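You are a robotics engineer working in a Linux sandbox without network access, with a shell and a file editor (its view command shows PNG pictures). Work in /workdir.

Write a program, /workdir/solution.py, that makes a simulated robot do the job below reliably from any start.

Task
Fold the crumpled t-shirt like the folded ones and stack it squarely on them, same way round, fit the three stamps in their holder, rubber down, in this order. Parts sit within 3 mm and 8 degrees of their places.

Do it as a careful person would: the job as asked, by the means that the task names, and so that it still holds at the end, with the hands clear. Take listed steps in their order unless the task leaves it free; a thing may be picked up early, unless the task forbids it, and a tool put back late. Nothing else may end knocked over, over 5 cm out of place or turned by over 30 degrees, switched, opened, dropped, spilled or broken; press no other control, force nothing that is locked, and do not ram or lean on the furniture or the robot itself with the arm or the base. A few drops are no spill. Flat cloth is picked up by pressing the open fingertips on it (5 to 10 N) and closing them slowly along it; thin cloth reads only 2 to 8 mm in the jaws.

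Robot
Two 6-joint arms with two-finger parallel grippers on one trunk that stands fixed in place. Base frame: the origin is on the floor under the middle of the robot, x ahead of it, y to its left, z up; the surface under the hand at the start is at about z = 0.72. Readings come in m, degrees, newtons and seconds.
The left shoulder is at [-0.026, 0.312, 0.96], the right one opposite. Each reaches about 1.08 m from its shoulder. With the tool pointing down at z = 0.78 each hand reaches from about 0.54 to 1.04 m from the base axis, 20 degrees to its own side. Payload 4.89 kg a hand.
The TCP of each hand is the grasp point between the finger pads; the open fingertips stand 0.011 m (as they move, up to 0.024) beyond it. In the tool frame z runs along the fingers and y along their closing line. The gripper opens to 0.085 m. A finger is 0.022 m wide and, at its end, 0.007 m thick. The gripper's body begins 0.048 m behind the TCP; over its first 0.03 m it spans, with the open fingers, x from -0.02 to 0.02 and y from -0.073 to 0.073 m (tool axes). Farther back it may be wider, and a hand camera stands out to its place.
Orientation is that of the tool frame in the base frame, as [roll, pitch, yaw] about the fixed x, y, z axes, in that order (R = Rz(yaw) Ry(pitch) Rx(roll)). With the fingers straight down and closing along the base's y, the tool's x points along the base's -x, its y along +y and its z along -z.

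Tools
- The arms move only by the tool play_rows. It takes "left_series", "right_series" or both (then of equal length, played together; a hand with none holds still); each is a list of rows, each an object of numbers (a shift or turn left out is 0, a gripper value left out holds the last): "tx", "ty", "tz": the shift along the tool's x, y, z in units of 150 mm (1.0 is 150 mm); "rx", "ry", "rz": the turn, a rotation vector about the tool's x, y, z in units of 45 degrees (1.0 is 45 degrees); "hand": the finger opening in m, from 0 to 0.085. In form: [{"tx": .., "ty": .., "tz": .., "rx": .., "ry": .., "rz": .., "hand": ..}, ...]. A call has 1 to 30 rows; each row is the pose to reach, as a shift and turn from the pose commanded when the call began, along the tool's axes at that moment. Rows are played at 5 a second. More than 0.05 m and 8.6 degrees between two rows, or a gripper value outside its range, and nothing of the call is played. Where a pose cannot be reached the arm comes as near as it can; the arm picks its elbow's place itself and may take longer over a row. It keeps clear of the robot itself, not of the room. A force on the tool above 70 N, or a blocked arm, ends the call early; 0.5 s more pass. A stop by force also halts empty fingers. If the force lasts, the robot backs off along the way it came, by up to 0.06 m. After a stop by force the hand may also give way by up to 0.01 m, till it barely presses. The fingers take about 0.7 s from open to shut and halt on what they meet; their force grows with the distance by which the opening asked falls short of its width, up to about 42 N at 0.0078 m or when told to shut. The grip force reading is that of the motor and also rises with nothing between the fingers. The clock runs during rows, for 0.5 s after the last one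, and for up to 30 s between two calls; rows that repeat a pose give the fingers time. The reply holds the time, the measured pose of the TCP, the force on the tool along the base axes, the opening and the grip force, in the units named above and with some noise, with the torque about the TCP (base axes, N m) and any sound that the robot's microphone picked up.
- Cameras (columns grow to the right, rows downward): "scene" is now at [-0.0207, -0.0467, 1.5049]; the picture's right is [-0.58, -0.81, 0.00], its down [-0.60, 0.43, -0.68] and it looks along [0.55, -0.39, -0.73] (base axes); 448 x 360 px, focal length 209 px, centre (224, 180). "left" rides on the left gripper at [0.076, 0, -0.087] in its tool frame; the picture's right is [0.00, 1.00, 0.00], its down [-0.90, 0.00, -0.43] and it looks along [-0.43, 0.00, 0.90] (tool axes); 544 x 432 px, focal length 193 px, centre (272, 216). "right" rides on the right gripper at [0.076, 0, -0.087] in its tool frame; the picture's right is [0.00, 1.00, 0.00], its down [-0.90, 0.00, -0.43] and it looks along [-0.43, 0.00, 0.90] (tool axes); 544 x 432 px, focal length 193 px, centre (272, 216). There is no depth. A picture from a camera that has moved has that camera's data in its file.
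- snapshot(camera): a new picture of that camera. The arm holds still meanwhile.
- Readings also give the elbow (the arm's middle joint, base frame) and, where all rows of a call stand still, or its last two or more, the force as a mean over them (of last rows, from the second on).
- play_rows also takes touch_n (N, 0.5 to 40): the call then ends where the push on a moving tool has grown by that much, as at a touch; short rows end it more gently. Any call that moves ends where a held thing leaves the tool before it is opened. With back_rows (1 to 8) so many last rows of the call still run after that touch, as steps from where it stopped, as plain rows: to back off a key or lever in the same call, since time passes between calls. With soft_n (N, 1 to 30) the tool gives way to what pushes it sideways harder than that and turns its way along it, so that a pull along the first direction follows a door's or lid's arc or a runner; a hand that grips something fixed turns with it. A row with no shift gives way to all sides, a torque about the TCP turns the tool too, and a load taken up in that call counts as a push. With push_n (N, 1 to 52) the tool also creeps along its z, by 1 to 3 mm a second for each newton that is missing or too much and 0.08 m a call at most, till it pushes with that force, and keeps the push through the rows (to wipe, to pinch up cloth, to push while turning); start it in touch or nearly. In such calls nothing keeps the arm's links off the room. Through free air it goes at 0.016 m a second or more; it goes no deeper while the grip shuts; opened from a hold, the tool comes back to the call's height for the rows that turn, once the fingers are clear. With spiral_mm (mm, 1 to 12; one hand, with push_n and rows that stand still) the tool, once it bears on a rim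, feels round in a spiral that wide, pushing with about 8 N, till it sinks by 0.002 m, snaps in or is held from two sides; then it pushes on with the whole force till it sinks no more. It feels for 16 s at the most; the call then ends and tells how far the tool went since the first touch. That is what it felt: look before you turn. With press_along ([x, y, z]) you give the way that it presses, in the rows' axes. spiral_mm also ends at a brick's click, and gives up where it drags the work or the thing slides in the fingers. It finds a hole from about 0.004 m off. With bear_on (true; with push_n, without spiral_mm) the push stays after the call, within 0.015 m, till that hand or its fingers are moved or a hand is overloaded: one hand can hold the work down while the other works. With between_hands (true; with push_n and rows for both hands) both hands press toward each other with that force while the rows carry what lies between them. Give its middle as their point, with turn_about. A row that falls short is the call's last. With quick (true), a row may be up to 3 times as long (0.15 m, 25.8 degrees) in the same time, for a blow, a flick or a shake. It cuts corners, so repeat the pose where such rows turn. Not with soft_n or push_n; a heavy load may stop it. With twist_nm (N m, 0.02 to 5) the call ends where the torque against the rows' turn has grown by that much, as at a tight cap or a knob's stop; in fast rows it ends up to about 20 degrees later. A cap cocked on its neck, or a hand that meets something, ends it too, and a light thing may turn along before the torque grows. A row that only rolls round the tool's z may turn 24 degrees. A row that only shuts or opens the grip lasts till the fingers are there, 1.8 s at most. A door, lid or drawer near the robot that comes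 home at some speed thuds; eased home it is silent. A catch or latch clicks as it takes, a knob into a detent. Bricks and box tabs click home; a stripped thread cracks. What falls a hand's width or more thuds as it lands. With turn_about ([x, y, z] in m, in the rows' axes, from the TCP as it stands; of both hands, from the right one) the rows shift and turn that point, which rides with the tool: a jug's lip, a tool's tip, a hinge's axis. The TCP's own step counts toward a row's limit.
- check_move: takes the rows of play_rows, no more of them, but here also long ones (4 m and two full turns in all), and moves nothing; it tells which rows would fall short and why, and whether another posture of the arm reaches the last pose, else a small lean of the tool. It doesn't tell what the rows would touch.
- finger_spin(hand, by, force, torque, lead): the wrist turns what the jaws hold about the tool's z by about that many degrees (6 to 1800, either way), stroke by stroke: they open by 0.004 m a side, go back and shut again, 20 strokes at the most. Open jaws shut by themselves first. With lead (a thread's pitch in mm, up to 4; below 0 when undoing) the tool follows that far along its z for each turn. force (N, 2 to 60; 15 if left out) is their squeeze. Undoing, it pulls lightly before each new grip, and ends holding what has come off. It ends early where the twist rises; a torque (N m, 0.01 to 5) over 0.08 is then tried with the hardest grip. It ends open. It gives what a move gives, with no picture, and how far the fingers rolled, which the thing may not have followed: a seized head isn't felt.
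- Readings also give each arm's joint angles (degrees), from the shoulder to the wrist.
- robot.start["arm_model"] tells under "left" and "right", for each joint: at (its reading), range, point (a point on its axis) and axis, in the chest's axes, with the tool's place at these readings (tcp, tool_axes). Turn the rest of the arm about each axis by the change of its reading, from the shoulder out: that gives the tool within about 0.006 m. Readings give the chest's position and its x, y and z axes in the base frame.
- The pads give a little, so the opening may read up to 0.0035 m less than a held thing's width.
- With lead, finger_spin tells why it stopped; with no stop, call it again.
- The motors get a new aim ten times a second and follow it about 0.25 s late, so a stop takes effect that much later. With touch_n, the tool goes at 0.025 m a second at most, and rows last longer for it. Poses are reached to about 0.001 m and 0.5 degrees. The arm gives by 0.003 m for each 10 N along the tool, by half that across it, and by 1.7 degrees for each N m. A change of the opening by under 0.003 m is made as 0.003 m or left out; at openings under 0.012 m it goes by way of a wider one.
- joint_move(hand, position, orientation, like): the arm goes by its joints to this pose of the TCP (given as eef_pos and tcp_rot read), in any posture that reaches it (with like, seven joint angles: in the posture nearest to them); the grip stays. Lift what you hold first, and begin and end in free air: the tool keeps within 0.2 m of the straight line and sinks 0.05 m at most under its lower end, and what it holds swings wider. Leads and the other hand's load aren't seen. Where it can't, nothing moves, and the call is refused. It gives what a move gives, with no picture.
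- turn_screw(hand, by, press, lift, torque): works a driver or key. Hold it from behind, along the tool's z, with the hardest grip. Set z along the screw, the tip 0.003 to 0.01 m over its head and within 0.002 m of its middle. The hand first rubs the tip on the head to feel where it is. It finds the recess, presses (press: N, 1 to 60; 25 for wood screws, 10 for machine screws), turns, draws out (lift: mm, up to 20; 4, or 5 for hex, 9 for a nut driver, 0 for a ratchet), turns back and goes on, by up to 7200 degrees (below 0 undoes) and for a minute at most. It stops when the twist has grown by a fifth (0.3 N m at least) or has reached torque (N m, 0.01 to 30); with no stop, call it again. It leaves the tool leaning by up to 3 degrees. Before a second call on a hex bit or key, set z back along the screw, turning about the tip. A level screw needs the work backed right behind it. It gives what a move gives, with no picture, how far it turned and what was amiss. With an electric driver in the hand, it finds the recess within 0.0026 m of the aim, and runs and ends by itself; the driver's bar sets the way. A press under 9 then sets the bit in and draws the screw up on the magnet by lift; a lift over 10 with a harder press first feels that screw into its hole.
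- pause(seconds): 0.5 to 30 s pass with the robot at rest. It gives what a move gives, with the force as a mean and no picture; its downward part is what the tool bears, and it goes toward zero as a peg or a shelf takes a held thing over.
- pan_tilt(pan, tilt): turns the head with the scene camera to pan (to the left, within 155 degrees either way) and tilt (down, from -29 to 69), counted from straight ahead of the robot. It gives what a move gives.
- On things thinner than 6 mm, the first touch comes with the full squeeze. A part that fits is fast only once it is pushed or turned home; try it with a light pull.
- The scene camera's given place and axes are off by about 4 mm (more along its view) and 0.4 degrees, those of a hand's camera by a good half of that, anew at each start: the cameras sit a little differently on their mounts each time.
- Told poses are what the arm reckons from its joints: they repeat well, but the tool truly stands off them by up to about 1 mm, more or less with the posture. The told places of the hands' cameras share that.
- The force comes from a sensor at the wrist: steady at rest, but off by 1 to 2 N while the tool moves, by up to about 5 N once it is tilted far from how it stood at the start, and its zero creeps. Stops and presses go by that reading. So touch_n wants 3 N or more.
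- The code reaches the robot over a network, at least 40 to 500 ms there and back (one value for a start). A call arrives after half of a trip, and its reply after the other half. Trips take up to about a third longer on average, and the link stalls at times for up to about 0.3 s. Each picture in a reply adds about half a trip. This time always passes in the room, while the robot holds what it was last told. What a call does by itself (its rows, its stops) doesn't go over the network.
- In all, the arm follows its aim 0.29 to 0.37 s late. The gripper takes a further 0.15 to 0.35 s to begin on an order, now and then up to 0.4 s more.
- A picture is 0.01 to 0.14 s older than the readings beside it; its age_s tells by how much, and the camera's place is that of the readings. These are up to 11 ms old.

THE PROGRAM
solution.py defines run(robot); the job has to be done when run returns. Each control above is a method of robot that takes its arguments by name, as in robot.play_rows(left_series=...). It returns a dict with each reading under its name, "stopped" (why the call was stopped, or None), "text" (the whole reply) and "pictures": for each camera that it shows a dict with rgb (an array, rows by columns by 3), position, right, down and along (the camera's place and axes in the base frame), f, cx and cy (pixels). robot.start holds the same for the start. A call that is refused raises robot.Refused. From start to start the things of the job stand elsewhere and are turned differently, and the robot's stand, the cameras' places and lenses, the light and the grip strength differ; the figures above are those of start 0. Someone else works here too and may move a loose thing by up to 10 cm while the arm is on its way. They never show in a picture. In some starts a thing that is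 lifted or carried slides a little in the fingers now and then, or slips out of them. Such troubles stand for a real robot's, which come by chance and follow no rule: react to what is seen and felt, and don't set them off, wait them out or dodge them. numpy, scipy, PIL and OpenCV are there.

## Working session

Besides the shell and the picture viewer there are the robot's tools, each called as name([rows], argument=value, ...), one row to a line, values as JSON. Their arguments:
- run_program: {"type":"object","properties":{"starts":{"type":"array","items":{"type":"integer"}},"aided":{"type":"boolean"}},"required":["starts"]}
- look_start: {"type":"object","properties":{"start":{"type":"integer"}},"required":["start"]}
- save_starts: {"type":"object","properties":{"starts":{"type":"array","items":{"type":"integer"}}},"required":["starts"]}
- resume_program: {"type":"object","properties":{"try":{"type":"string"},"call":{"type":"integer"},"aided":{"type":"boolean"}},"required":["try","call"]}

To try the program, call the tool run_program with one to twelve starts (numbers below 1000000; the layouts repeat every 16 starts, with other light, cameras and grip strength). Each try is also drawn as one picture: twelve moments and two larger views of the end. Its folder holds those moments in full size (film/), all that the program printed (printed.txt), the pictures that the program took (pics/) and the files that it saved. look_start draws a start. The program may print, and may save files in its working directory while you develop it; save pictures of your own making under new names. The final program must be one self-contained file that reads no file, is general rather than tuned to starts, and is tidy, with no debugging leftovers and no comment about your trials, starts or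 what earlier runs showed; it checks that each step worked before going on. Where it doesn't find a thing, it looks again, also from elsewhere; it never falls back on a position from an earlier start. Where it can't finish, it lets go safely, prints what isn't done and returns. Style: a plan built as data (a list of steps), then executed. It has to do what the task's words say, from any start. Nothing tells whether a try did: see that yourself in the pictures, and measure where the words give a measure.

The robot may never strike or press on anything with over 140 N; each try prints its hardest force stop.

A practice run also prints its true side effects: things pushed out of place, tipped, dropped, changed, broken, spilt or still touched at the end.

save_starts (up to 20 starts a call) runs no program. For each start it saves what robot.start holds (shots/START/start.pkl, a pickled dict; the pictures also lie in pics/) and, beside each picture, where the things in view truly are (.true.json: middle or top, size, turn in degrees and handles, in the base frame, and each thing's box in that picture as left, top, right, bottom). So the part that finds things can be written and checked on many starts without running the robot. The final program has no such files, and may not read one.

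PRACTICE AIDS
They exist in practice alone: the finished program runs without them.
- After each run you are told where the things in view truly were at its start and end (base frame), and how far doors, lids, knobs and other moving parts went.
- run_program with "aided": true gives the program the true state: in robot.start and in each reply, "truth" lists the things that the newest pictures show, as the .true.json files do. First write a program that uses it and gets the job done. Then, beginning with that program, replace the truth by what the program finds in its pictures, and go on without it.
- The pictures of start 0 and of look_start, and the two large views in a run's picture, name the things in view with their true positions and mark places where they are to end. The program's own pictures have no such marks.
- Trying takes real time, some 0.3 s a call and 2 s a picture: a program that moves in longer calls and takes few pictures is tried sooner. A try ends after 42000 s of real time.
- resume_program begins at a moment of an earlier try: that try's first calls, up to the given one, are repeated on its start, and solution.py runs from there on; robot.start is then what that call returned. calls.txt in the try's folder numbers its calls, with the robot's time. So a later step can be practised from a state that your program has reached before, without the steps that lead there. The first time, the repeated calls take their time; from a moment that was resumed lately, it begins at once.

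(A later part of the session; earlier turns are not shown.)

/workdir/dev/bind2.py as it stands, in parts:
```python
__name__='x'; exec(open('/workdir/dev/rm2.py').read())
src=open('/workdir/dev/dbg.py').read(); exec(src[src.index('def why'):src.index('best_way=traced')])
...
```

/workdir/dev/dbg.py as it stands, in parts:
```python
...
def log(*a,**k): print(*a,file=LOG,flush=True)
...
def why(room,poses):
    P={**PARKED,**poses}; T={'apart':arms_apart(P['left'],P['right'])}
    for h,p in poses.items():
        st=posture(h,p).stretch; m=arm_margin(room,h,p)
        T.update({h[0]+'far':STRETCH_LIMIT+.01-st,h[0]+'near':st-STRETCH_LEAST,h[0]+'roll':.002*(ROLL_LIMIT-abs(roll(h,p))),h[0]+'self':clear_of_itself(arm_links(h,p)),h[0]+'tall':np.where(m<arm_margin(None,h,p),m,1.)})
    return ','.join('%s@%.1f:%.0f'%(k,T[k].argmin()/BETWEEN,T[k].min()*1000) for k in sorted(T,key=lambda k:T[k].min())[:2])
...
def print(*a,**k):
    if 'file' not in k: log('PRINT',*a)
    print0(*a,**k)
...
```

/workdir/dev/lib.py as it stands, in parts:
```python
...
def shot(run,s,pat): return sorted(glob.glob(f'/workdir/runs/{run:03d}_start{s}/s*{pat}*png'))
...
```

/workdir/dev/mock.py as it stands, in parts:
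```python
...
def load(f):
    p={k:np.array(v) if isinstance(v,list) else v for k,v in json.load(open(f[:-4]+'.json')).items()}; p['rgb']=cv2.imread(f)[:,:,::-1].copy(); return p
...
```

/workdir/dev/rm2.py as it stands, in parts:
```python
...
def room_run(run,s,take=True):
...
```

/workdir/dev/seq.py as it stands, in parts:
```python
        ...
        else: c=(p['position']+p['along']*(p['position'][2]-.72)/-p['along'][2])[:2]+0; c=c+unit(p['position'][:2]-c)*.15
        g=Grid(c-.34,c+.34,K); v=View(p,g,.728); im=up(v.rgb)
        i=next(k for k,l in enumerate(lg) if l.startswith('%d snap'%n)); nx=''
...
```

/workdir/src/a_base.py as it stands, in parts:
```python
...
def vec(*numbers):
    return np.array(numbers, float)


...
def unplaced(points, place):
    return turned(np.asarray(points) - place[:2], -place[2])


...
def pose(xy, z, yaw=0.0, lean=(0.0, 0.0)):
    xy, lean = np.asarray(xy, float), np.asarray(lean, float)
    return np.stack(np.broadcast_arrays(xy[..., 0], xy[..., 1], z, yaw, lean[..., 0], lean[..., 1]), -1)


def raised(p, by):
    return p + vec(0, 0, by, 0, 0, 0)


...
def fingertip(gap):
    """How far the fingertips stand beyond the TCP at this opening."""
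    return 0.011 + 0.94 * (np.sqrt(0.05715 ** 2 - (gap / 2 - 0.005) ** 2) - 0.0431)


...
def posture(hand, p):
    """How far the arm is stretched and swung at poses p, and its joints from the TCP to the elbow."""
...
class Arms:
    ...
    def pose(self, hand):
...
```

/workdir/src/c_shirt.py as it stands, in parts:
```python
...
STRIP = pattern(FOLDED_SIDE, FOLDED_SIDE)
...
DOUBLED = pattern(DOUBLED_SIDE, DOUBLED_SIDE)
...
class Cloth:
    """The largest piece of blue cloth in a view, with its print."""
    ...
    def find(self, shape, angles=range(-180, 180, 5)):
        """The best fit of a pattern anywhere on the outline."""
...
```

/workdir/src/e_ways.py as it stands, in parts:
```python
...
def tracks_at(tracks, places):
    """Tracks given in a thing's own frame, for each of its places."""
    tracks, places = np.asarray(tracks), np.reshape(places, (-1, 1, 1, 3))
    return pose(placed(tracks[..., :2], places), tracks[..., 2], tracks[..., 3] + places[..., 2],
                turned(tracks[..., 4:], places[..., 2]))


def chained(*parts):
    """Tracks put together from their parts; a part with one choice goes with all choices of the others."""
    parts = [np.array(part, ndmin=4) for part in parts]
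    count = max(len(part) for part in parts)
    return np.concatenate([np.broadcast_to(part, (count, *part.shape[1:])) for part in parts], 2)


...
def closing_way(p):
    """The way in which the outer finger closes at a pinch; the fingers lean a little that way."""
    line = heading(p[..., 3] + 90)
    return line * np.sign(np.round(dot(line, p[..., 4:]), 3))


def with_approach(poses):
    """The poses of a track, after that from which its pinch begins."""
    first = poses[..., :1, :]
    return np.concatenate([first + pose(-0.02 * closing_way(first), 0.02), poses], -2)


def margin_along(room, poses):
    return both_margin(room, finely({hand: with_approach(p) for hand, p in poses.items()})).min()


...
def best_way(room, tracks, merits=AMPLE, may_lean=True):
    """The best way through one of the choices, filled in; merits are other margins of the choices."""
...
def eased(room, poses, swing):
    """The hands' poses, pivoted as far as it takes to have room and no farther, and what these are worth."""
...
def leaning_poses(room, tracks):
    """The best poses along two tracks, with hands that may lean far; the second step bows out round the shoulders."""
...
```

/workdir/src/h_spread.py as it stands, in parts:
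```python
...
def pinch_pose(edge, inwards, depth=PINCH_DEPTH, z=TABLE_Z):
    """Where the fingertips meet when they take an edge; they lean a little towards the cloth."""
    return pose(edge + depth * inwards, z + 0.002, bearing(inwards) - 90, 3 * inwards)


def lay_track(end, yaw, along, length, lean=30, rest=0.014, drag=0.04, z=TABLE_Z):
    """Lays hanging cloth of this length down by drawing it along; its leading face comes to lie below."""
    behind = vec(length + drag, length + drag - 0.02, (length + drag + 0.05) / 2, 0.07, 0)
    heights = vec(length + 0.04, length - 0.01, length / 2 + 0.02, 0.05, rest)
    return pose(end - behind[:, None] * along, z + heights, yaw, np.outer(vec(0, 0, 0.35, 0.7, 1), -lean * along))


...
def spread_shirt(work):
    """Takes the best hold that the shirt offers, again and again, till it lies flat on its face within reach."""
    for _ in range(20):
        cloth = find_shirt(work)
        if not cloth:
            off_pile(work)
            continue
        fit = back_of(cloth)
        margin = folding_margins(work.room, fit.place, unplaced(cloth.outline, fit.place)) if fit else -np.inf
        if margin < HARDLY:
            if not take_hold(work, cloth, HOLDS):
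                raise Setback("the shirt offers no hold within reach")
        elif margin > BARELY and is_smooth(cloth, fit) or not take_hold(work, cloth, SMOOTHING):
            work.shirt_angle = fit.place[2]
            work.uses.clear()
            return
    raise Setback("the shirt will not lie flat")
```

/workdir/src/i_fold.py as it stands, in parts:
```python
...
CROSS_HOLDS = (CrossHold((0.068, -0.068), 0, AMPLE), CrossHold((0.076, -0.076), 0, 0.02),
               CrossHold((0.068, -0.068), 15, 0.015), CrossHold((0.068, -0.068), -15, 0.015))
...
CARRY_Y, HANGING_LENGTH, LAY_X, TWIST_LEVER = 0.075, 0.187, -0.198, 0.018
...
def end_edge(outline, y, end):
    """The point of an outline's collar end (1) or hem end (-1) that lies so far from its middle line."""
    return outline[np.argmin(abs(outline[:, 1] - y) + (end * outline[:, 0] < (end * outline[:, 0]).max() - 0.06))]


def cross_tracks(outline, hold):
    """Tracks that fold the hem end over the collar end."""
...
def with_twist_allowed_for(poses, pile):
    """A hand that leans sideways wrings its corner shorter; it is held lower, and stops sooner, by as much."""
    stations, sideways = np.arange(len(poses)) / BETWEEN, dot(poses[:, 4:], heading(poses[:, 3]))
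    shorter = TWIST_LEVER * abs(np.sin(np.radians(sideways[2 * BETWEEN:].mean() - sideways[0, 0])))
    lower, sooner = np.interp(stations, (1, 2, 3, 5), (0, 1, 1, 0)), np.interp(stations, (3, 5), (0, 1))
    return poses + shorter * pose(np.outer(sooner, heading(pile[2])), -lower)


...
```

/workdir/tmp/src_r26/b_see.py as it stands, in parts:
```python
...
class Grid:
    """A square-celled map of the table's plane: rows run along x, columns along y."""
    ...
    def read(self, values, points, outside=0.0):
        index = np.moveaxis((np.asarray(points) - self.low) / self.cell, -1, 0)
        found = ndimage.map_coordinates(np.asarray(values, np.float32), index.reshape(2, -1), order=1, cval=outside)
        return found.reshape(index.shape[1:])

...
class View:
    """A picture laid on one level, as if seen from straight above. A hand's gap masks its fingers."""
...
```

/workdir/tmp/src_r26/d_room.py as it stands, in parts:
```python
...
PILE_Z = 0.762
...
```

```bash
cd /workdir; for s in 92 95 87 102; do echo "=== $s"; sed '/AGAIN/q' runs/027_start$s/log.txt | grep -E 'best_way|places_to|PRINT' | grep -v stamp_way | cut -c1-100; grep -E ' t [0-9]' runs/027_start$s/log.txt | awk '{for(i=1;i<=NF;i++) if($i=="real") s[$2]+=$(i+1)} END{for(k in s) printf "%s:%d ",k,s[k]; print ""}'; done; grep -n -B4 -A12 'PRINT make room' runs/027_start102/log.txt | cut -c1-250; grep -n -B8 -A6 'PRINT fit the' runs/027_start102/log.txt | cut -c1-250
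```

```text
=== 92
  # survey places_to_fold [  0.307   0.053 211.423] [ 0.004 -0.007] cpu 40.2
  # draw_out best_way 0.064 lfar@2.0:64,ltall@6.0:89 {'left': ([0.43, 0.07, 0.75, 7.16], [0.64, 0.41
  # broadside_way best_way 0.020 rtall@4.2:22,lnear@7.0:23 {'left': ([0.63, 0.39, 0.75, -35.7], [0.3
  # lay_flat best_way 0.010 apart@1.0:10,rtall@6.0:38 {'left': ([0.35, 0.06, 0.75, -16.85], [0.62, 0
  # by_combing best_way 0.069 ltall@1.0:69,lself@0.0:139 {'left': ([0.41, 0.08, 0.75, 36.34], [0.51,
  # by_combing best_way 0.022 lnear@1.0:22,lself@1.0:73 {'left': ([0.35, 0.2, 0.75, 13.65], [0.32, 0
  # first_with_room best_way 0.029 rself@4.0:29,apart@4.0:46 {'right': ([0.52, -0.04, 0.75, 25.88], 
  # first_with_room best_way -0.001 apart@1.5:-1,rself@1.0:19 {'right': ([0.33, 0.35, 0.75, 24.8], [
  # first_with_room best_way 0.024 lnear@0.0:29,ltall@4.0:47 {'left': ([0.33, 0.35, 0.75, 24.8], [0.
  # first_with_room best_way -0.010 rtall@0.0:2,rfar@0.0:10 {'right': ([0.7, 0.22, 0.75, 117.06], [0
  # first_with_room best_way -0.010 rtall@0.0:-3,rfar@0.0:11 {'right': ([0.71, 0.21, 0.75, 117.06], 
  # first_with_room best_way -0.010 rtall@0.0:2,rfar@0.0:10 {'right': ([0.7, 0.22, 0.75, 117.06], [0
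  # first_with_room best_way -0.010 rtall@0.2:-3,rfar@0.0:10 {'right': ([0.7, 0.22, 0.75, 117.06], [
PRINT fold the hem end over: a move ended early (out of reach)
  # first_with_room best_way -0.009 rtall@0.0:1,rfar@0.0:11 {'right': ([0.7, 0.21, 0.75, 117.09], [0
  # first_with_room best_way -0.009 rtall@0.0:-5,rfar@0.0:12 {'right': ([0.71, 0.21, 0.75, 117.09], 
  # first_with_room best_way -0.009 rtall@0.0:1,rfar@0.0:11 {'right': ([0.7, 0.21, 0.75, 117.09], [0
  # first_with_room best_way -0.009 rtall@0.2:-5,rfar@0.0:11 {'right': ([0.7, 0.21, 0.75, 117.09], [
  # first_with_room best_way 0.103 lself@4.0:105,ltall@0.0:122 {'left': ([0.67, 0.28, 0.75, -62.91],
  # square_up best_way 0.191 lnear@0.0:201,lroll@2.0:212 {'left': ([0.43, 0.71, 0.79, -1.36], [0.43,
  # pat_down best_way 0.056 lnear@15.0:56,lself@15.0:106 {'left': ([0.42, 0.65, 0.85, 1.11], [0.42, 
pressed_home:59 grip_stamp:65 carry:1289 survey:33 stack_shirt:11 peek:7 by_combing:115 look_closely:57 fold_over:227 lay_down:648 set_down:25 pat_down:174 release:694 pinch:1704 left=10:8 pull_taut:291 look:353 
=== 95
  # survey places_to_fold [  0.272  -0.067 221.012] [-0.003 -0.014] cpu 40.7
  # make_room places_to_fold [  0.278   0.155 196.014] [0.009 0.006] cpu 41.0
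  # make_room places_to_fold [  0.281   0.11  201.012] [0.009 0.006] cpu 30.7
  # draw_out best_way 0.056 lself@0.0:56,lfar@2.0:61 {'left': ([0.32, 0.03, 0.75, -8.66], [0.58, 0.3
  # broadside_way best_way 0.041 lnear@7.0:41,rself@7.0:58 {'right': ([0.39, -0.03, 0.75, -17.59], [
  # lay_flat best_way 0.017 rtall@0.0:19,rfar@6.0:34 {'right': ([0.57, 0.11, 0.75, 90.7], [0.66, 0.1
  # first_with_room best_way 0.016 apart@4.0:16,rtall@0.0:21 {'left': ([0.41, 0.04, 0.75, 23.22], [0
  # first_with_room best_way -0.010 rself@0.0:-4,apart@0.0:2 {'right': ([0.26, 0.35, 0.75, 22.5], [0
  # first_with_room best_way -0.016 rself@0.0:-4,apart@0.0:1 {'right': ([0.26, 0.35, 0.75, 22.5], [0
  # first_with_room best_way 0.009 apart@2.5:12,rself@0.8:12 {'right': ([0.31, 0.35, 0.75, 202.5], [
  # first_with_room best_way 0.017 lself@4.0:17,apart@0.0:33 {'right': ([0.62, 0.22, 0.75, 111.89], 
  # square_up best_way 0.052 lnear@0.0:52,lself@0.0:129 {'left': ([0.37, 0.54, 0.79, 1.25], [0.37, 0
  # pat_down best_way 0.020 lnear@13.5:20,lself@15.0:71 {'left': ([0.37, 0.6, 0.85, 0.96], [0.37, 0.
pressed_home:60 carry:1213 grip_stamp:86 survey:31 stack_shirt:7 peek:11 fold_over:260 look_closely:135 lay_down:588 pat_down:151 release:652 set_down:41 pinch:1871 left=10:9 pull_taut:206 look:480 
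=== 87
  # survey places_to_fold [  0.315   0.262 181.695] [0.008 0.005] cpu 35.1
  # draw_out best_way 0.031 rfar@6.0:31,apart@6.0:34 {'right': ([0.37, -0.79, 0.75, -0.05], [0.43, 0
  # broadside_way best_way 0.059 rfar@7.0:59,lself@3.0:69 {'left': ([0.44, 0.52, 0.75, -13.83], [0.7
  # lay_flat best_way 0.032 rfar@6.0:32,lself@1.8:46 {'left': ([0.47, 0.4, 0.75, -84.9], [0.66, 0.41
  # first_with_room best_way 0.031 apart@3.0:31,rself@3.2:35 {'right': ([0.43, 0.04, 0.75, 9.44], [0
  # first_with_room best_way 0.001 rself@0.0:5,apart@1.8:12 {'right': ([0.36, 0.44, 0.75, 9.25], [0.
  # first_with_room best_way 0.023 lnear@3.0:30,rself@4.0:35 {'right': ([0.69, 0.22, 0.75, 100.38], 
  # square_up best_way 0.113 rself@2.0:117,rnear@0.0:224 {'right': ([0.42, -0.08, 0.79, 2.25], [0.42
  # pat_down best_way 0.076 rself@15.0:76,rnear@15.0:90 {'right': ([0.42, -0.14, 0.85, 2.13], [0.42,
left=12:9 pressed_home:64 grip_stamp:75 carry:1269 survey:32 stack_shirt:9 peek:8 look_closely:71 fold_over:275 lay_down:816 set_down:57 pat_down:178 release:778 pinch:1689 pull_taut:166 look:349 
=== 102
  # survey places_to_fold [  0.501  -0.071 186.749] [-0.011 -0.022] cpu 35.4
  # make_room places_to_fold [  0.468   0.067 169.166] [ 0.004 -0.008] cpu 33.7
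PRINT make room to fold: a move ended early (stopped in row 7 (left hand): the held thing left the t
  # make_room places_to_fold [  0.477  -0.045 188.212] [-0.006 -0.016] cpu 27.2
  # make_room places_to_fold [  0.472  -0.    180.658] [-0.006 -0.018] cpu 31.6
  # draw_out best_way 0.027 rfar@1.0:27,rself@6.0:178 {'right': ([0.79, -0.27, 0.75, 33.03], [0.68, 
  # broadside_way best_way 0.032 rfar@2.0:32,ltall@7.0:39 {'left': ([0.69, 0.16, 0.75, 11.18], [1.0,
  # lay_flat best_way 0.024 ltall@6.0:24,lfar@1.0:34 {'left': ([0.72, 0.05, 0.75, -106.97], [0.87, 0
  # by_combing best_way 0.158 lself@0.0:171,ltall@1.0:173 {'left': ([0.55, 0.07, 0.75, -11.24], [0.5
  # lay_flat best_way 0.017 ltall@0.0:23,rfar@6.0:36 {'right': ([0.8, -0.09, 0.75, 69.32], [0.87, -0
  # by_combing best_way 0.155 ltall@1.0:166,lself@0.0:169 {'left': ([0.54, 0.09, 0.75, -14.48], [0.5
  # lay_flat best_way 0.017 ltall@6.0:24,rfar@1.0:34 {'right': ([0.79, -0.1, 0.75, 70.2], [0.87, -0.
  # by_combing best_way 0.150 lself@0.0:163,ltall@1.0:185 {'left': ([0.53, 0.07, 0.75, -11.69], [0.5
  # first_with_room best_way 0.026 apart@1.0:27,rfar@4.0:30 {'left': ([0.59, -0.17, 0.75, 0.65], [0.
  # first_with_room best_way -0.001 apart@1.0:3,ltall@0.0:29 {'right': ([0.58, 0.2, 0.75, 0.84], [0.
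  # first_with_room best_way 0.137 lfar@4.0:137,lself@3.0:158 {'left': ([0.58, 0.2, 0.75, 0.84], [0.
  # first_with_room best_way 0.010 rfar@0.0:30,apart@0.0:31 {'right': ([0.86, -0.06, 0.75, 92.19], [
  # square_up best_way 0.136 lself@1.0:136,lnear@0.0:144 {'left': ([0.4, 0.19, 0.79, 48.21], [0.41, 
  # pat_down best_way 0.054 lself@15.0:54,lnear@19.0:73 {'left': ([0.36, 0.23, 0.85, 46.73], [0.36, 
PRINT fit the oblong stamp: the oblong stamp is not where it was seen
left=11:12 pressed_home:61 carry:1384 grip_stamp:142 survey:30 stack_shirt:8 peek:11 by_combing:180 fold_over:228 look_closely:234 lay_down:710 pat_down:164 release:712 set_down:77 pinch:1774 pull_taut:244 look:640 
82-63 grip_stamp left=3 real 4 t 150.2  l [0.5351, 0.1673, 0.7771] F[-0.1, 0.2, 0.3] g0.0701/0.0
83-64 grip_stamp left=5 touch=7 real 5 t 152.3  l [0.5352, 0.1682, 0.7562] F[0.1, 0.7, 0.1] g0.0701/0.1
84-65 grip_stamp left=1 real 5 t 153.9  l [0.5351, 0.1682, 0.7563] F[0.2, 0.7, 0.5] g0.0561/24.1
85-66 carry left=15 real 7 t 156.1 STOP 7 (left hand): the held thing left the tool l [0.5665, 0.3316, 0.7815] F[-0.1, 0.3, -0.5] g0.0459/0.1
86:PRINT make room to fold: a move ended early (stopped in row 7 (left hand): the held thing left the tool; the commanded pose is now the measured one)
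87-67 release left=5 real 6 t 158.4  l [0.5664, 0.3308, 0.8717] F[0.1, 0.7, -0.4] g0.066/0.1
88-68 look left=5 right=5 real 5 t 160.3  l [0.5345, 0.3911, 1.0127] F[0.0, 0.2, -0.1] g0.0849/0.0 r [0.0199, -0.7699, 1.2] F[0.6, 0.2, -0.4] g0.0853/0.0
89-69 snap left find_holder-look 0.21 0.838
90-70 look_closely left=5 right=5 real 6 t 162.4  l [0.5869, 0.4407, 0.8481] F[0.2, 1.0, 0.3] g0.0849/0.1 r [0.0196, -0.7697, 1.2] F[-0.2, 0.2, 0.4] g0.0853/0.0
91-71 snap left find_holder-look_closely 0.21 0.838
92-72 look_closely left=12 right=12 real 8 t 165.9  l [0.4802, 0.3333, 0.8478] F[-0.1, 0.8, 0.2] g0.0849/0.2 r [0.0203, -0.7699, 1.1999] F[0.7, 0.2, -0.2] g0.0853/0.1
93-73 snap left find_holder-look_closely 0.21 0.838
94-  # find_holder agreed_place [0.5336, 0.3915, 45.0198] from [[0.537, 0.3894, 45.0218], [0.5303, 0.3936, 45.0177]] cpu 0.0
95-74 look left=9 right=9 real 7 t 168.8  l [0.5248, 0.5722, 1.0015] F[0.1, 0.0, 0.0] g0.0849/0.0 r [0.0203, -0.7699, 1.1999] F[0.2, 0.2, 0.5] g0.0853/0.1
96-75 snap left find_stamp-look 0.21 0.838
97-76 look_closely left=6 right=6 real 6 t 171.2  l [0.5258, 0.6434, 0.8671] F[-0.2, 0.8, 0.0] g0.0849/0.1 r [0.0201, -0.7707, 1.1997] F[0.2, -0.6, 0.1] g0.0853/0.1
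98-77 snap left find_stamp-look_closely 0.21 0.838
371-261 snap left find_stamp-look_closely 0.28 0.8
372-262 look_closely left=12 right=12 real 8 t 664.4  l [0.4296, 0.4849, 0.8667] F[0.4, 0.9, -0.3] g0.0853/0.1 r [0.02, -0.77, 1.2002] F[1.0, 0.4, -0.3] g0.0853/0.1
373-263 snap left find_stamp-look_closely 0.28 0.8
374-  # find_stamp agreed_place [0.4287, 0.5642, 44.8938] from [[0.4318, 0.5651, 44.9523], [0.4256, 0.5633, 44.8354]] cpu 0.0
375-  # stamp_way lowest_path [0.429 0.564] [0.509 0.45 ] [0.59  0.335] 0.767 {'square': [array([0.485, 0.438])], 'round': [array([0.542, 0.381])], 'oblong': [array([0.43 , 0.561])]} cpu 0.0
376-  # stamp_way best_way 0.111 lnear@0.0:111,ltall@2.5:114 {'left': ([0.43, 0.56, 0.76, 44.89], [0.59, 0.33, 0.76, 44.98, 0.0, 0.0])} cpu 0.1
377-264 grip_stamp left=10 right=10 real 9 t 667.8  l [0.4286, 0.5636, 0.8044] F[0.0, 0.0, -0.6] g0.0443/0.0 r [0.02, -0.7699, 1.2002] F[0.1, 0.8, -0.2] g0.0853/0.1
378-265 snap left move_stamp-grip_stamp 0.28 0.8
379:PRINT fit the oblong stamp: the oblong stamp is not where it was seen
380-266 look left=5 right=5 real 5 t 669.9  l [0.4307, 0.5608, 1.0022] F[-0.3, 0.3, -0.8] g0.0849/0.1 r [0.02, -0.77, 1.2002] F[0.2, 0.6, -0.4] g0.0853/0.1
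381-267 snap left find_stamp-look 0.28 0.8
382-268 look_closely left=6 right=6 real 6 t 672.3  l [0.4053, 0.6849, 0.867] F[-0.5, 0.2, -0.5] g0.0849/0.0 r [0.0201, -0.7699, 1.2001] F[0.6, 0.5, 0.1] g0.0853/0.1
383-269 snap left find_stamp-look_closely 0.28 0.8
384-270 look_closely left=12 right=12 real 9 t 675.8  l [0.4054, 0.5313, 0.8676] F[0.3, 0.4, -0.1] g0.0849/0.0 r [0.02, -0.77, 1.2001] F[0.6, 0.2, 0.4] g0.0853/0.0
385-271 snap left find_stamp-look_closely 0.28 0.8
```

```bash
cd /workdir; grep -B3 'left the tool' runs/0{19,20,21,22,26,27}_start*/log.txt | grep -vE 'PRINT|snap|^--' | cut -c1-230; echo; grep -hE 'grip_stamp (left|right)=1 ' runs/0{19,20,26,27}_start*/log.txt | awk '{print $NF}' | sed 's/g//; s/\/.*//' | awk '{printf "%.3f\n",$1}' | sort | uniq -c
```

```text
runs/019_start15/log.txt-69 grip_stamp left=3 real 3 t 188.5  l [0.7157, 0.7645, 0.7804] F[0.3, -0.1, 0.4] g0.058/0.1
runs/019_start15/log.txt-70 grip_stamp left=5 touch=7 real 4 t 190.3  l [0.7157, 0.7636, 0.7571] F[0.3, -0.7, -0.2] g0.058/0.1
runs/019_start15/log.txt-71 grip_stamp left=1 real 4 t 191.6  l [0.7156, 0.7636, 0.7572] F[0.2, -0.7, 0.3] g0.0439/24.4
runs/019_start15/log.txt:72 carry left=9 real 6 t 193.4 STOP 6 (left hand): the held thing left the tool l [0.6435, 0.7042, 0.8023] F[0.4, -0.1, -0.2] g0.0341/0.1
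runs/026_start89/log.txt-234 grip_stamp left=3 real 3 t 739.3  l [0.508, 0.9161, 0.781] F[-0.1, 0.1, 0.0] g0.0446/0.1
runs/026_start89/log.txt-235 grip_stamp left=5 touch=7 real 5 t 741.0  l [0.507, 0.9161, 0.7589] F[-0.3, 0.2, -0.2] g0.0446/0.0
runs/026_start89/log.txt-236 grip_stamp left=1 real 4 t 742.3  l [0.507, 0.9161, 0.759] F[-0.2, 0.1, 0.6] g0.03/32.0
runs/026_start89/log.txt:237 carry left=12 real 8 t 744.4 STOP 8 (left hand): the held thing left the tool l [0.5361, 0.6943, 0.7857] F[0.4, 0.3, -0.2] g0.0205/0.0
runs/027_start102/log.txt-63 grip_stamp left=3 real 4 t 150.2  l [0.5351, 0.1673, 0.7771] F[-0.1, 0.2, 0.3] g0.0701/0.0
runs/027_start102/log.txt-64 grip_stamp left=5 touch=7 real 5 t 152.3  l [0.5352, 0.1682, 0.7562] F[0.1, 0.7, 0.1] g0.0701/0.1
runs/027_start102/log.txt-65 grip_stamp left=1 real 5 t 153.9  l [0.5351, 0.1682, 0.7563] F[0.2, 0.7, 0.5] g0.0561/24.1
runs/027_start102/log.txt:66 carry left=15 real 7 t 156.1 STOP 7 (left hand): the held thing left the tool l [0.5665, 0.3316, 0.7815] F[-0.1, 0.3, -0.5] g0.0459/0.1
runs/027_start105/log.txt-49 grip_stamp left=3 real 4 t 123.6  l [0.5506, 0.4176, 0.7773] F[0.8, 0.1, 0.7] g0.0703/0.1
runs/027_start105/log.txt-50 grip_stamp left=5 touch=7 real 5 t 125.4  l [0.5507, 0.4176, 0.756] F[1.1, -0.2, 0.5] g0.0703/0.0
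runs/027_start105/log.txt-51 grip_stamp left=1 real 5 t 127.0  l [0.5508, 0.4176, 0.7562] F[0.9, 0.3, 0.7] g0.0559/37.7
runs/027_start105/log.txt:52 carry left=16 real 12 t 130.4 STOP 14 (left hand): the held thing left the tool l [0.6071, 0.866, 0.7818] F[0.8, 0.4, 0.1] g0.0464/0.2

     20 0.030
     35 0.044
     19 0.048
      3 0.049
     15 0.056
```

```bash
cd /workdir; cat > tmp/r92.py <<'E'
import sys; sys.argv=sys.argv[:1]
exec(open('/workdir/dev/rm2.py').read())
R,V,P=room_run(27,92,False)
f=shot(27,92,'')[0]; f=[f for f in shot(27,92,'find_shirt') if 's071' in f][0]; p=load(f); p['balance']=R.balances['left']
c0=vec(.5,.2); c=Cloth(View(p,Grid(c0-.42,c0+.42,.002),.728,.085)); fit=c.find(STRIP,-152+np.arange(-20,21,5)); pl=fit.place; o=unplaced(c.outline,pl)
for h in CROSS_HOLDS:
    w=best_way(R,tracks_at(cross_tracks(o,h),pl)); q=w.poses['right'][0]; d=raised(q,.003+fingertip(.05)-fingertip(0))+pose(closing_way(q),0)*-.025
    print(w.margin,q,d,posture('right',d).stretch,posture('right',with_approach(q[None])).stretch)
    r=d.copy(); r[:3]=(0.7262, 0.221, 0.7504); print('  reached',posture('right',r).stretch)
import pickle; st=pickle.load(open('/workdir/shots/0/start.pkl','rb')); print([(j['range'],j['at']) for j in st['arm_model']['right']['joints']] if isinstance(st['arm_model']['right'],dict) and 'joints' in st['arm_model']['right'] else st['arm_model']['right'])
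E
python tmp/r92.py; grep -h 'out of reach' runs/0{18,19,20,21,22,23,24,25,26,27}_start*/log.txt | grep -v PRINT | cut -c1-220 | sort | uniq -c | sort -rn | head -20
```

```text
-0.012405216578477263 [  0.6973   0.2224   0.7459 119.3145  -5.3006   3.3126] [  0.7191   0.2346   0.7457 119.3145  -5.3006   3.3126] 0.8263082704391248 [0.8224 0.8018]
  reached 0.8224418708079743
-0.01091353063306888 [  0.7015   0.2157   0.7459 119.3145  -5.3006   3.3126] [  0.7233   0.2279   0.7457 119.3145  -5.3006   3.3126] 0.8248227404636318 [0.8209 0.8003]
  reached 0.8224418708079743
-0.01176497870600088 [  0.6981   0.2208   0.7456 119.3145  -7.3972   7.0464] [  0.7199   0.2331   0.7454 119.3145  -7.3972   7.0464] 0.82155821206903 [0.8176 0.7969]
  reached 0.8183737903238152
-0.012405216578477263 [  0.6973   0.2224   0.7459 119.3145  -5.3006   3.3126] [  0.7191   0.2346   0.7457 119.3145  -5.3006   3.3126] 0.8263082704391248 [0.8224 0.8018]
  reached 0.8224418708079743
{'at': [-46.97, -25.64, 0.0, 124.97, 99.4, 90.12, -46.96], 'range': [[-170.0, 170.0], [-95.0, 112.0], [0.0, 0.0], [2.0, 164.0], [-66.0, 273.0], [-170.0, 170.0], [-175.0, 175.0]], 'point': [[0.06, -0.42, 0.0], [0.1609, -0.3258, 0.0], [0.1609, -0.3258, 0.0], [-0.0604, -0.2808, 0.3832], [0.2036, -0.5636, 0.3196], [0.2964, -0.4769, 0.3196], [0.3646, -0.5502, 0.2198]], 'axis': [[0.0, 0.0, 1.0], [0.7309, 0.6824, 0.0], [0.0, 0.0, 0.0], [0.7309, 0.6824, 0.0], [-0.7309, -0.6824, 0.0], [-0.6824, 0.7309, -0.0013], [-0.0006, -0.0023, -1.0]], 'slides': [False, False, False, False, False, False, False], 'tcp': [0.3645, -0.5505, 0.0777], 'tool_axes': [[-1.0, 0.0001, 0.0006], [0.0001, 1.0, -0.0023], [-0.0006, -0.0023, -1.0]]}
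      1       ['right hand out of reach, approached as far as the arm can: row 4 (row 4: joint 3 at its end (1 is at the shoulder); short by 0.005 m and 1.0 degrees)']
      1       ['right hand out of reach, approached as far as the arm can: row 22 (row 22: the arm would meet the other arm; short by 0.024 m and 2.0 degrees)']
      1       ['right hand out of reach, approached as far as the arm can: row 22 (row 22: the arm would meet the other arm; short by 0.021 m and 2.0 degrees)']
      1       ['right hand out of reach, approached as far as the arm can: row 22 (row 22: the arm would meet the other arm; short by 0.008 m and 0.0 degrees)']
      1       ['right hand out of reach, approached as far as the arm can: row 19 (row 19: the arm would meet the other arm; short by 0.023 m and 2.0 degrees)']
      1       ['right hand out of reach, approached as far as the arm can: row 19 (row 19: the arm would meet the other arm; short by 0.022 m and 1.0 degrees)']
      1       ['right hand out of reach, approached as far as the arm can: row 19 (row 19: the arm would meet the other arm; short by 0.009 m and 1.0 degrees)']
      1       ['right hand out of reach, approached as far as the arm can: row 18 (row 18: the arm would meet the other arm; short by 0.007 m and 1.0 degrees)']
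      1       ['right hand out of reach, approached as far as the arm can: row 18 (row 18: the arm would meet the other arm; short by 0.004 m and 0.0 degrees)']
      1       ['right hand out of reach, approached as far as the arm can: row 10 (row 10: the arm would meet the other arm; short by 0.051 m and 1.0 degrees)']
      1       ['left hand out of reach, approached as far as the arm can: row 4 (row 4: the arm would meet the other arm; short by 0.005 m and 0.0 degrees)']
      1       ['left hand out of reach, approached as far as the arm can: row 4 (row 4: the arm would meet the other arm; short by 0.004 m and 0.0 degrees)']
      1       ['left hand out of reach, approached as far as the arm can: row 2 (row 2: the arm would meet the other arm; short by 0.006 m and 0.0 degrees)']
      1       ['left hand out of reach, approached as far as the arm can: row 18 (row 18: the arm would meet the other arm; short by 0.011 m and 0.0 degrees)', 'right hand out of reach, approached as far as the arm can: row 18 (
```

```bash
cd /workdir; cat > tmp/lay9.py <<'E'
import sys; A=sys.argv[1:]; sys.argv=sys.argv[:1]
exec(open('/workdir/dev/rm2.py').read())
exec(open('/workdir/dev/dbg.py').read().split('def why')[1].join(['def why','']).split('best_way=traced')[0])
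import pickle
s=int(A[0]); R,V,P=room_run(27,s,True)
lg=open(f'/workdir/runs/027_start{s}/log.txt').read()
m=[l for l in lg.split('AGAIN')[0].split('\n') if "packet_on_table find ['DOUBLED']" in l][-1]; pl=vec(*map(float,re.search(r'\] \S+ \[([^\]]*)\]',m)[1].split()))
print(P,pl)
def way(drag,aside,cy,lx=-.192):
    starts=[pinch_pose(end_edge(DOUBLED[0],y,-1),vec(1,0)) for y in (cy,-cy)]
    lift=tracks_at([[st,pose(st[:2]+(.1,0),PILE_Z+HANGING_LENGTH+.04,st[3])] for st in starts],pl)
    tr=[lay_track(vec(lx,y+aside),90,vec(-1,0),HANGING_LENGTH,20,.022,drag,PILE_Z) for y in (-cy,cy)]
    poses=leaning_poses(R,chained(lift,tracks_at(tr,P)))
    poses,_=eased(R,{h:with_twist_allowed_for(p,P) for h,p in poses.items()},5)
    print(drag,aside,cy,'%.4f'%margin_along(R,poses),why(R,poses),poses['right'][8::4,3:].round().tolist(),poses['left'][8::4,4:].round().tolist(),flush=True)
for a in eval(A[1]): way(*a)
E
(python tmp/lay9.py 93 "[(.02,0,.075),(0,0,.075),(-.02,0,.075),(.02,-.008,.075),(.02,-.015,.075),(0,-.008,.075),(0,-.015,.075),(.01,-.01,.08)]" > tmp/o1.txt &  python tmp/lay9.py 105 "[(.02,0,.08),(0,0,.08),(.02,-.008,.08),(.02,-.012,.08),(0,-.008,.08),(0,-.012,.08),(.01,-.012,.08)]" > tmp/o2.txt; wait); cat tmp/o1.txt tmp/o2.txt
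```

```text
[0.441 0.702 1.185] [   0.281    0.024 -131.753]
0.02 0 0.075 -0.0153 rfar@2.0:-15,apart@3.5:-1 [[91.0, 23.0, 66.0], [92.0, 21.0, 64.0], [92.0, 16.0, 64.0], [91.0, -4.0, 62.0], [96.0, -21.0, 54.0]] [[-0.0, -1.0], [-1.0, 0.0], [-23.0, 23.0], [5.0, 15.0], [-6.0, 34.0]]
0 0 0.075 -0.0079 rfar@2.0:-8,apart@2.8:-2 [[91.0, 22.0, 67.0], [91.0, 20.0, 64.0], [94.0, 13.0, 65.0], [92.0, -2.0, 61.0], [95.0, -20.0, 54.0]] [[0.0, -0.0], [-7.0, 14.0], [-23.0, 24.0], [-9.0, 15.0], [-8.0, 33.0]]
-0.02 0 0.075 -0.0010 rfar@2.0:-1,apart@2.0:-1 [[-89.0, 19.0, 67.0], [-88.0, 14.0, 66.0], [-89.0, 9.0, 66.0], [-93.0, -4.0, 62.0], [-75.0, -21.0, 60.0]] [[-5.0, 8.0], [-12.0, 22.0], [-25.0, 25.0], [-2.0, -18.0], [12.0, -1.0]]
0.02 -0.008 0.075 -0.0078 rfar@2.0:-8,apart@3.2:3 [[-89.0, 24.0, 66.0], [-89.0, 21.0, 64.0], [-90.0, 11.0, 66.0], [-90.0, -5.0, 61.0], [-72.0, -22.0, 59.0]] [[-0.0, 1.0], [-0.0, -0.0], [-11.0, 14.0], [-7.0, 15.0], [3.0, -0.0]]
0.02 -0.015 0.075 -0.0013 rfar@2.0:-1,apart@3.0:7 [[-88.0, 24.0, 66.0], [-89.0, 22.0, 64.0], [-89.0, 1.0, 62.0], [-87.0, -11.0, 58.0], [-67.0, -23.0, 58.0]] [[-0.0, -1.0], [-2.0, -0.0], [5.0, 1.0], [2.0, 8.0], [-4.0, 5.0]]
0 -0.008 0.075 -0.0003 rfar@2.0:-0,apart@2.2:2 [[-89.0, 22.0, 66.0], [-89.0, 18.0, 65.0], [-88.0, 5.0, 66.0], [-90.0, -5.0, 61.0], [-69.0, -22.0, 59.0]] [[1.0, -0.0], [-10.0, 13.0], [-6.0, 9.0], [-7.0, 15.0], [-1.0, 6.0]]
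0 -0.015 0.075 0.0063 rfar@2.0:6,apart@2.0:6 [[-89.0, 22.0, 66.0], [-88.0, 15.0, 64.0], [-89.0, -2.0, 59.0], [-87.0, -11.0, 58.0], [-66.0, -23.0, 58.0]] [[-2.0, 1.0], [-5.0, 15.0], [4.0, 9.0], [3.0, 8.0], [-3.0, 8.0]]
0.01 -0.01 0.08 0.0025 rfar@2.0:3,apart@2.5:8 [[-89.0, 23.0, 66.0], [-87.0, 20.0, 64.0], [-89.0, -1.0, 60.0], [-89.0, -10.0, 57.0], [-67.0, -23.0, 58.0]] [[0.0, 0.0], [-10.0, 14.0], [5.0, 1.0], [4.0, 12.0], [-3.0, 7.0]]
[0.44  0.704 1.268] [   0.297   -0.022 -125.273]
0.02 0 0.08 -0.0122 rfar@2.0:-12,apart@3.2:-1 [[-89.0, 23.0, 66.0], [-89.0, 21.0, 64.0], [-89.0, 10.0, 65.0], [-89.0, -1.0, 61.0], [-70.0, -21.0, 59.0]] [[-0.0, 0.0], [0.0, -0.0], [-7.0, 13.0], [-19.0, 23.0], [-12.0, 9.0]]
0 0 0.08 -0.0048 rfar@2.0:-5,apart@2.5:-1 [[-89.0, 22.0, 66.0], [-89.0, 19.0, 65.0], [-87.0, 9.0, 66.0], [-91.0, -1.0, 61.0], [-70.0, -20.0, 60.0]] [[1.0, -0.0], [-11.0, 15.0], [-14.0, 19.0], [-21.0, 23.0], [-14.0, 9.0]]
0.02 -0.008 0.08 -0.0047 rfar@2.0:-5,apart@3.0:4 [[-89.0, 23.0, 66.0], [-89.0, 21.0, 64.0], [-87.0, 6.0, 65.0], [-87.0, -8.0, 59.0], [-69.0, -24.0, 55.0]] [[-0.0, 0.0], [0.0, 0.0], [7.0, 1.0], [5.0, 8.0], [8.0, 3.0]]
0.02 -0.012 0.08 -0.0010 rfar@2.0:-1,apart@3.0:6 [[-88.0, 24.0, 66.0], [-90.0, 21.0, 64.0], [-89.0, 1.0, 61.0], [-91.0, -11.0, 57.0], [-67.0, -24.0, 56.0]] [[-0.0, -1.0], [-1.0, 0.0], [5.0, 1.0], [3.0, 3.0], [2.0, 0.0]]
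0 -0.008 0.08 0.0028 rfar@2.0:3,apart@2.0:3 [[-89.0, 22.0, 66.0], [-86.0, 20.0, 64.0], [-87.0, 1.0, 63.0], [-87.0, -8.0, 59.0], [-70.0, -24.0, 55.0]] [[-1.0, 0.0], [-16.0, 25.0], [5.0, 1.0], [5.0, 8.0], [10.0, 3.0]]
0 -0.012 0.08 0.0065 rfar@2.0:7,apart@2.0:7 [[-88.0, 22.0, 66.0], [-89.0, 14.0, 63.0], [-88.0, -2.0, 60.0], [-91.0, -11.0, 57.0], [-69.0, -24.0, 56.0]] [[-3.0, 5.0], [-4.0, 19.0], [5.0, 1.0], [3.0, 3.0], [2.0, 0.0]]
0.01 -0.012 0.08 0.0028 rfar@2.0:3,apart@2.5:7 [[-89.0, 23.0, 66.0], [-89.0, 20.0, 65.0], [-88.0, -1.0, 60.0], [-91.0, -11.0, 57.0], [-69.0, -24.0, 56.0]] [[-0.0, 1.0], [-11.0, 9.0], [6.0, 2.0], [3.0, 3.0], [2.0, 0.0]]
```

```bash
cd /workdir; cat > dev/seq2.py <<'E'
# seq2.py run start..: like seq.py, but only looks that show the shirt on the table
src=open('/workdir/dev/seq.py').read().replace("        g=Grid(c-.34","        if 'own' in p and p['own'][4,2]>.755 and np.ptp(p['own'][:,:2],axis=0).max()<.22: continue\n        g=Grid(c-.34")
exec(src)
E
N=14 K=.0036 python dev/seq2.py 27 92 95 87 && echo ok; for s in 92 95 87 93 102; do echo "== $s"; sed -n '/AGAIN/,$p' runs/027_start$s/log.txt | grep -E ' find |best_way' | cut -c1-110; done
```

```text
ok
== 92
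  # draw_out best_way 0.048 lfar@2.0:48,lroll@1.0:49 {'left': ([0.43, 0.65, 0.79, -88.89], [0.64, 0.38, 0.76, 
  # by_edge find ['HEM'] 0.78 [  0.202   0.287 156.406] area 0.43 print True cpu 0.7
  # by_edge find ['SHOULDERS'] 0.80 [  0.492   0.303 144.724] area 0.43 print True cpu 0.5
  # broadside_way best_way 0.041 lnear@7.0:41,rtall@0.0:49 {'right': ([0.53, 0.01, 0.75, -0.46], [0.31, 0.07, 
  # by_edge find ['HEM'] 0.76 [  0.03    0.41  162.681] area 0.38 print False cpu 0.7
  # by_edge find ['SHOULDERS'] 0.83 [  0.415   0.169 -25.695] area 0.38 print False cpu 0.5
  # broadside_way best_way 0.037 lnear@7.0:37,rfar@3.0:40 {'right': ([0.32, 0.08, 0.75, -5.18], [0.38, 0.03, 0
  # by_edge find ['HEM'] 0.75 [   0.083    0.039 -143.331] area 0.37 print False cpu 0.7
  # by_edge find ['SHOULDERS'] 0.76 [   0.26     0.365 -179.699] area 0.37 print False cpu 0.6
  # by_tip find ['CUFF'] 0.85 [  0.393   0.197 -19.873] area 0.37 print False cpu 0.3
  # draw_out best_way 0.043 lroll@1.0:43,lfar@2.0:51 {'left': ([0.38, 0.03, 0.75, -176.73], [0.66, 0.4, 0.76, 
== 95
  # draw_out best_way 0.045 ltall@6.0:45,lfar@2.0:46 {'left': ([0.38, 0.6, 0.79, -89.04], [0.63, 0.37, 0.76, -
  # by_edge find ['HEM'] 0.76 [  0.829   0.035 -34.929] area 0.40 print True cpu 0.8
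  # by_edge find ['SHOULDERS'] 0.86 [  0.446   0.269 150.303] area 0.40 print True cpu 0.6
  # by_tip find ['CUFF'] 0.96 [  0.495   0.129 -63.782] area 0.40 print True cpu 0.3
  # draw_out best_way 0.047 lfar@2.0:47,lself@2.0:78 {'left': ([0.63, 0.31, 0.75, -59.38], [0.51, 0.38, 0.76, 
  # by_edge find ['HEM'] 0.75 [  0.747   0.007 -17.707] area 0.46 print True cpu 0.7
  # by_edge find ['SHOULDERS'] 0.77 [  0.4     0.311 141.783] area 0.46 print True cpu 0.5
  # broadside_way best_way 0.008 apart@3.0:8,rself@7.0:21 {'left': ([0.49, 0.35, 0.75, -8.52], [0.63, -0.05, 0
  # by_edge find ['HEM'] 0.78 [ 0.672  0.368 67.122] area 0.46 print True cpu 0.8
  # by_edge find ['SHOULDERS'] 0.73 [ 0.433  0.19  83.527] area 0.46 print True cpu 0.5
  # broadside_way best_way -0.014 lself@7.0:-10,lroll@3.0:-5 {'right': ([0.65, 0.09, 0.75, 112.17], [0.54, -0.
  # broadside_way best_way -0.016 rself@0.0:3,rroll@0.0:5 {'right': ([0.26, 0.08, 0.75, -105.11], [0.28, 0.03,
  # by_tip find ['CUFF'] 0.84 [  0.662   0.19  132.597] area 0.46 print True cpu 0.3
  # draw_out best_way -0.014 rself@0.0:6,rfar@5.0:28 {'right': ([0.26, 0.07, 0.75, 90.48], [0.47, 0.37, 0.76, 
  # draw_out best_way 0.032 lfar@1.0:32,lself@2.0:74 {'left': ([0.64, 0.09, 0.75, -59.72], [0.47, 0.38, 0.76, 
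== 87
  # draw_out best_way 0.031 lfar@1.0:31,lself@1.0:75 {'left': ([0.43, -0.14, 0.79, -87.87], [0.44, 0.6, 0.76, 
  # by_edge find ['HEM'] 0.72 [   0.085    0.306 -174.788] area 0.45 print True cpu 0.8
  # by_edge find ['SHOULDERS'] 0.86 [  0.317   0.465 171.979] area 0.45 print True cpu 0.5
  # broadside_way best_way 0.043 rfar@2.0:43,rself@1.0:77 {'left': ([0.42, 0.58, 0.75, -1.15], [0.77, 0.51, 0.
  # by_edge find ['HEM'] 0.92 [ 0.827  0.524 63.968] area 0.70 print True cpu 0.7
  # by_edge find ['SHOULDERS'] 0.66 [   0.701    0.098 -105.691] area 0.70 print True cpu 0.6
  # lay_flat best_way 0.025 rfar@0.0:25,apart@0.0:57 {'left': ([0.6, 0.22, 0.75, -25.92], [0.66, 0.38, 0.75, -
  # by_edge find ['HEM'] 0.99 [   0.279    0.199 -164.514] area 0.75 print False cpu 0.8
  # lay_flat best_way 0.018 rfar@6.0:32,lself@1.8:47 {'right': ([0.69, 0.18, 0.75, 105.49], [0.71, 0.16, 0.75,
== 93
  # draw_out best_way 0.030 lroll@1.0:30,lfar@2.0:58 {'left': ([0.39, 0.7, 0.79, -88.88], [0.47, 0.46, 0.76, -
  # by_edge find ['HEM'] 0.76 [  0.783   0.2   -18.734] area 0.39 print True cpu 0.7
  # by_edge find ['SHOULDERS'] 0.72 [ 0.541  0.331 -5.655] area 0.39 print True cpu 0.5
  # broadside_way best_way 0.032 lnear@7.0:32,rfar@3.0:44 {'right': ([0.43, 0.08, 0.75, 0.41], [0.32, 0.09, 0.
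  # by_edge find ['HEM'] 0.78 [  0.185   0.514 120.276] area 0.65 print False cpu 0.7
  # by_edge find ['SHOULDERS'] 0.74 [  0.285   0.543 105.572] area 0.65 print False cpu 0.5
  # lay_flat best_way 0.016 rself@2.0:16,apart@1.0:27 {'right': ([0.33, 0.12, 0.75, 28.36], [0.62, 0.23, 0.75,
  # by_edge find ['HEM'] 0.77 [0.635 0.222 2.764] area 0.75 print False cpu 0.7
  # by_edge find ['SHOULDERS'] 0.81 [   0.199    0.184 -167.576] area 0.75 print False cpu 0.5
  # lay_flat best_way 0.012 rself@2.0:13,rtall@0.0:15 {'right': ([0.62, 0.23, 0.75, 113.9], [0.62, 0.23, 0.75,
== 102
  # draw_out best_way 0.045 lfar@3.0:45,ltall@6.0:47 {'left': ([0.37, 0.24, 0.79, -43.27], [0.7, 0.25, 0.76, 1
  # by_edge find ['HEM'] 0.71 [   0.397   -0.043 -171.333] area 0.42 print True cpu 0.7
  # by_edge find ['SHOULDERS'] 0.87 [  0.625   0.116 179.342] area 0.42 print True cpu 0.6
  # broadside_way best_way 0.031 rfar@7.0:31,rtall@5.5:32 {'left': ([0.72, 0.24, 0.75, 6.86], [0.61, 0.22, 0.7
  # by_edge find ['HEM'] 0.83 [  0.654   0.3   122.483] area 0.53 print False cpu 0.7
  # by_edge find ['SHOULDERS'] 0.63 [   0.637    0.002 -152.652] area 0.53 print False cpu 0.6
  # lay_flat best_way -0.101 apart@6.0:-101,rfar@0.0:-87 {'left': ([0.79, -0.09, 0.75, -145.53], [0.89, -0.11,
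  # broadside_way best_way -0.106 apart@7.0:-104,lfar@0.0:-86 {'right': ([0.63, 0.22, 0.75, 41.98], [0.84, 0.2
  # broadside_way best_way -0.106 lfar@0.0:-86,apart@0.0:-75 {'left': ([0.97, 0.03, 0.75, -102.34], [1.02, 0.1
  # by_tip find ['CUFF'] 0.98 [  0.693   0.302 114.438] area 0.53 print False cpu 0.3
  # draw_out best_way 0.040 rfar@1.5:40,rself@6.0:85 {'right': ([0.56, 0.1, 0.75, 86.76], [0.46, 0.04, 0.76, 5
  # by_edge find ['HEM'] 0.78 [   0.507   -0.411 -123.104] area 0.41 print False cpu 0.7
  # by_edge find ['SHOULDERS'] 0.80 [   0.591   -0.157 -135.791] area 0.41 print False cpu 0.6
  # broadside_way best_way 0.027 rfar@1.0:27,lfar@6.0:36 {'left': ([0.49, 0.05, 0.75, 37.06], [0.98, 0.07, 0.7
```

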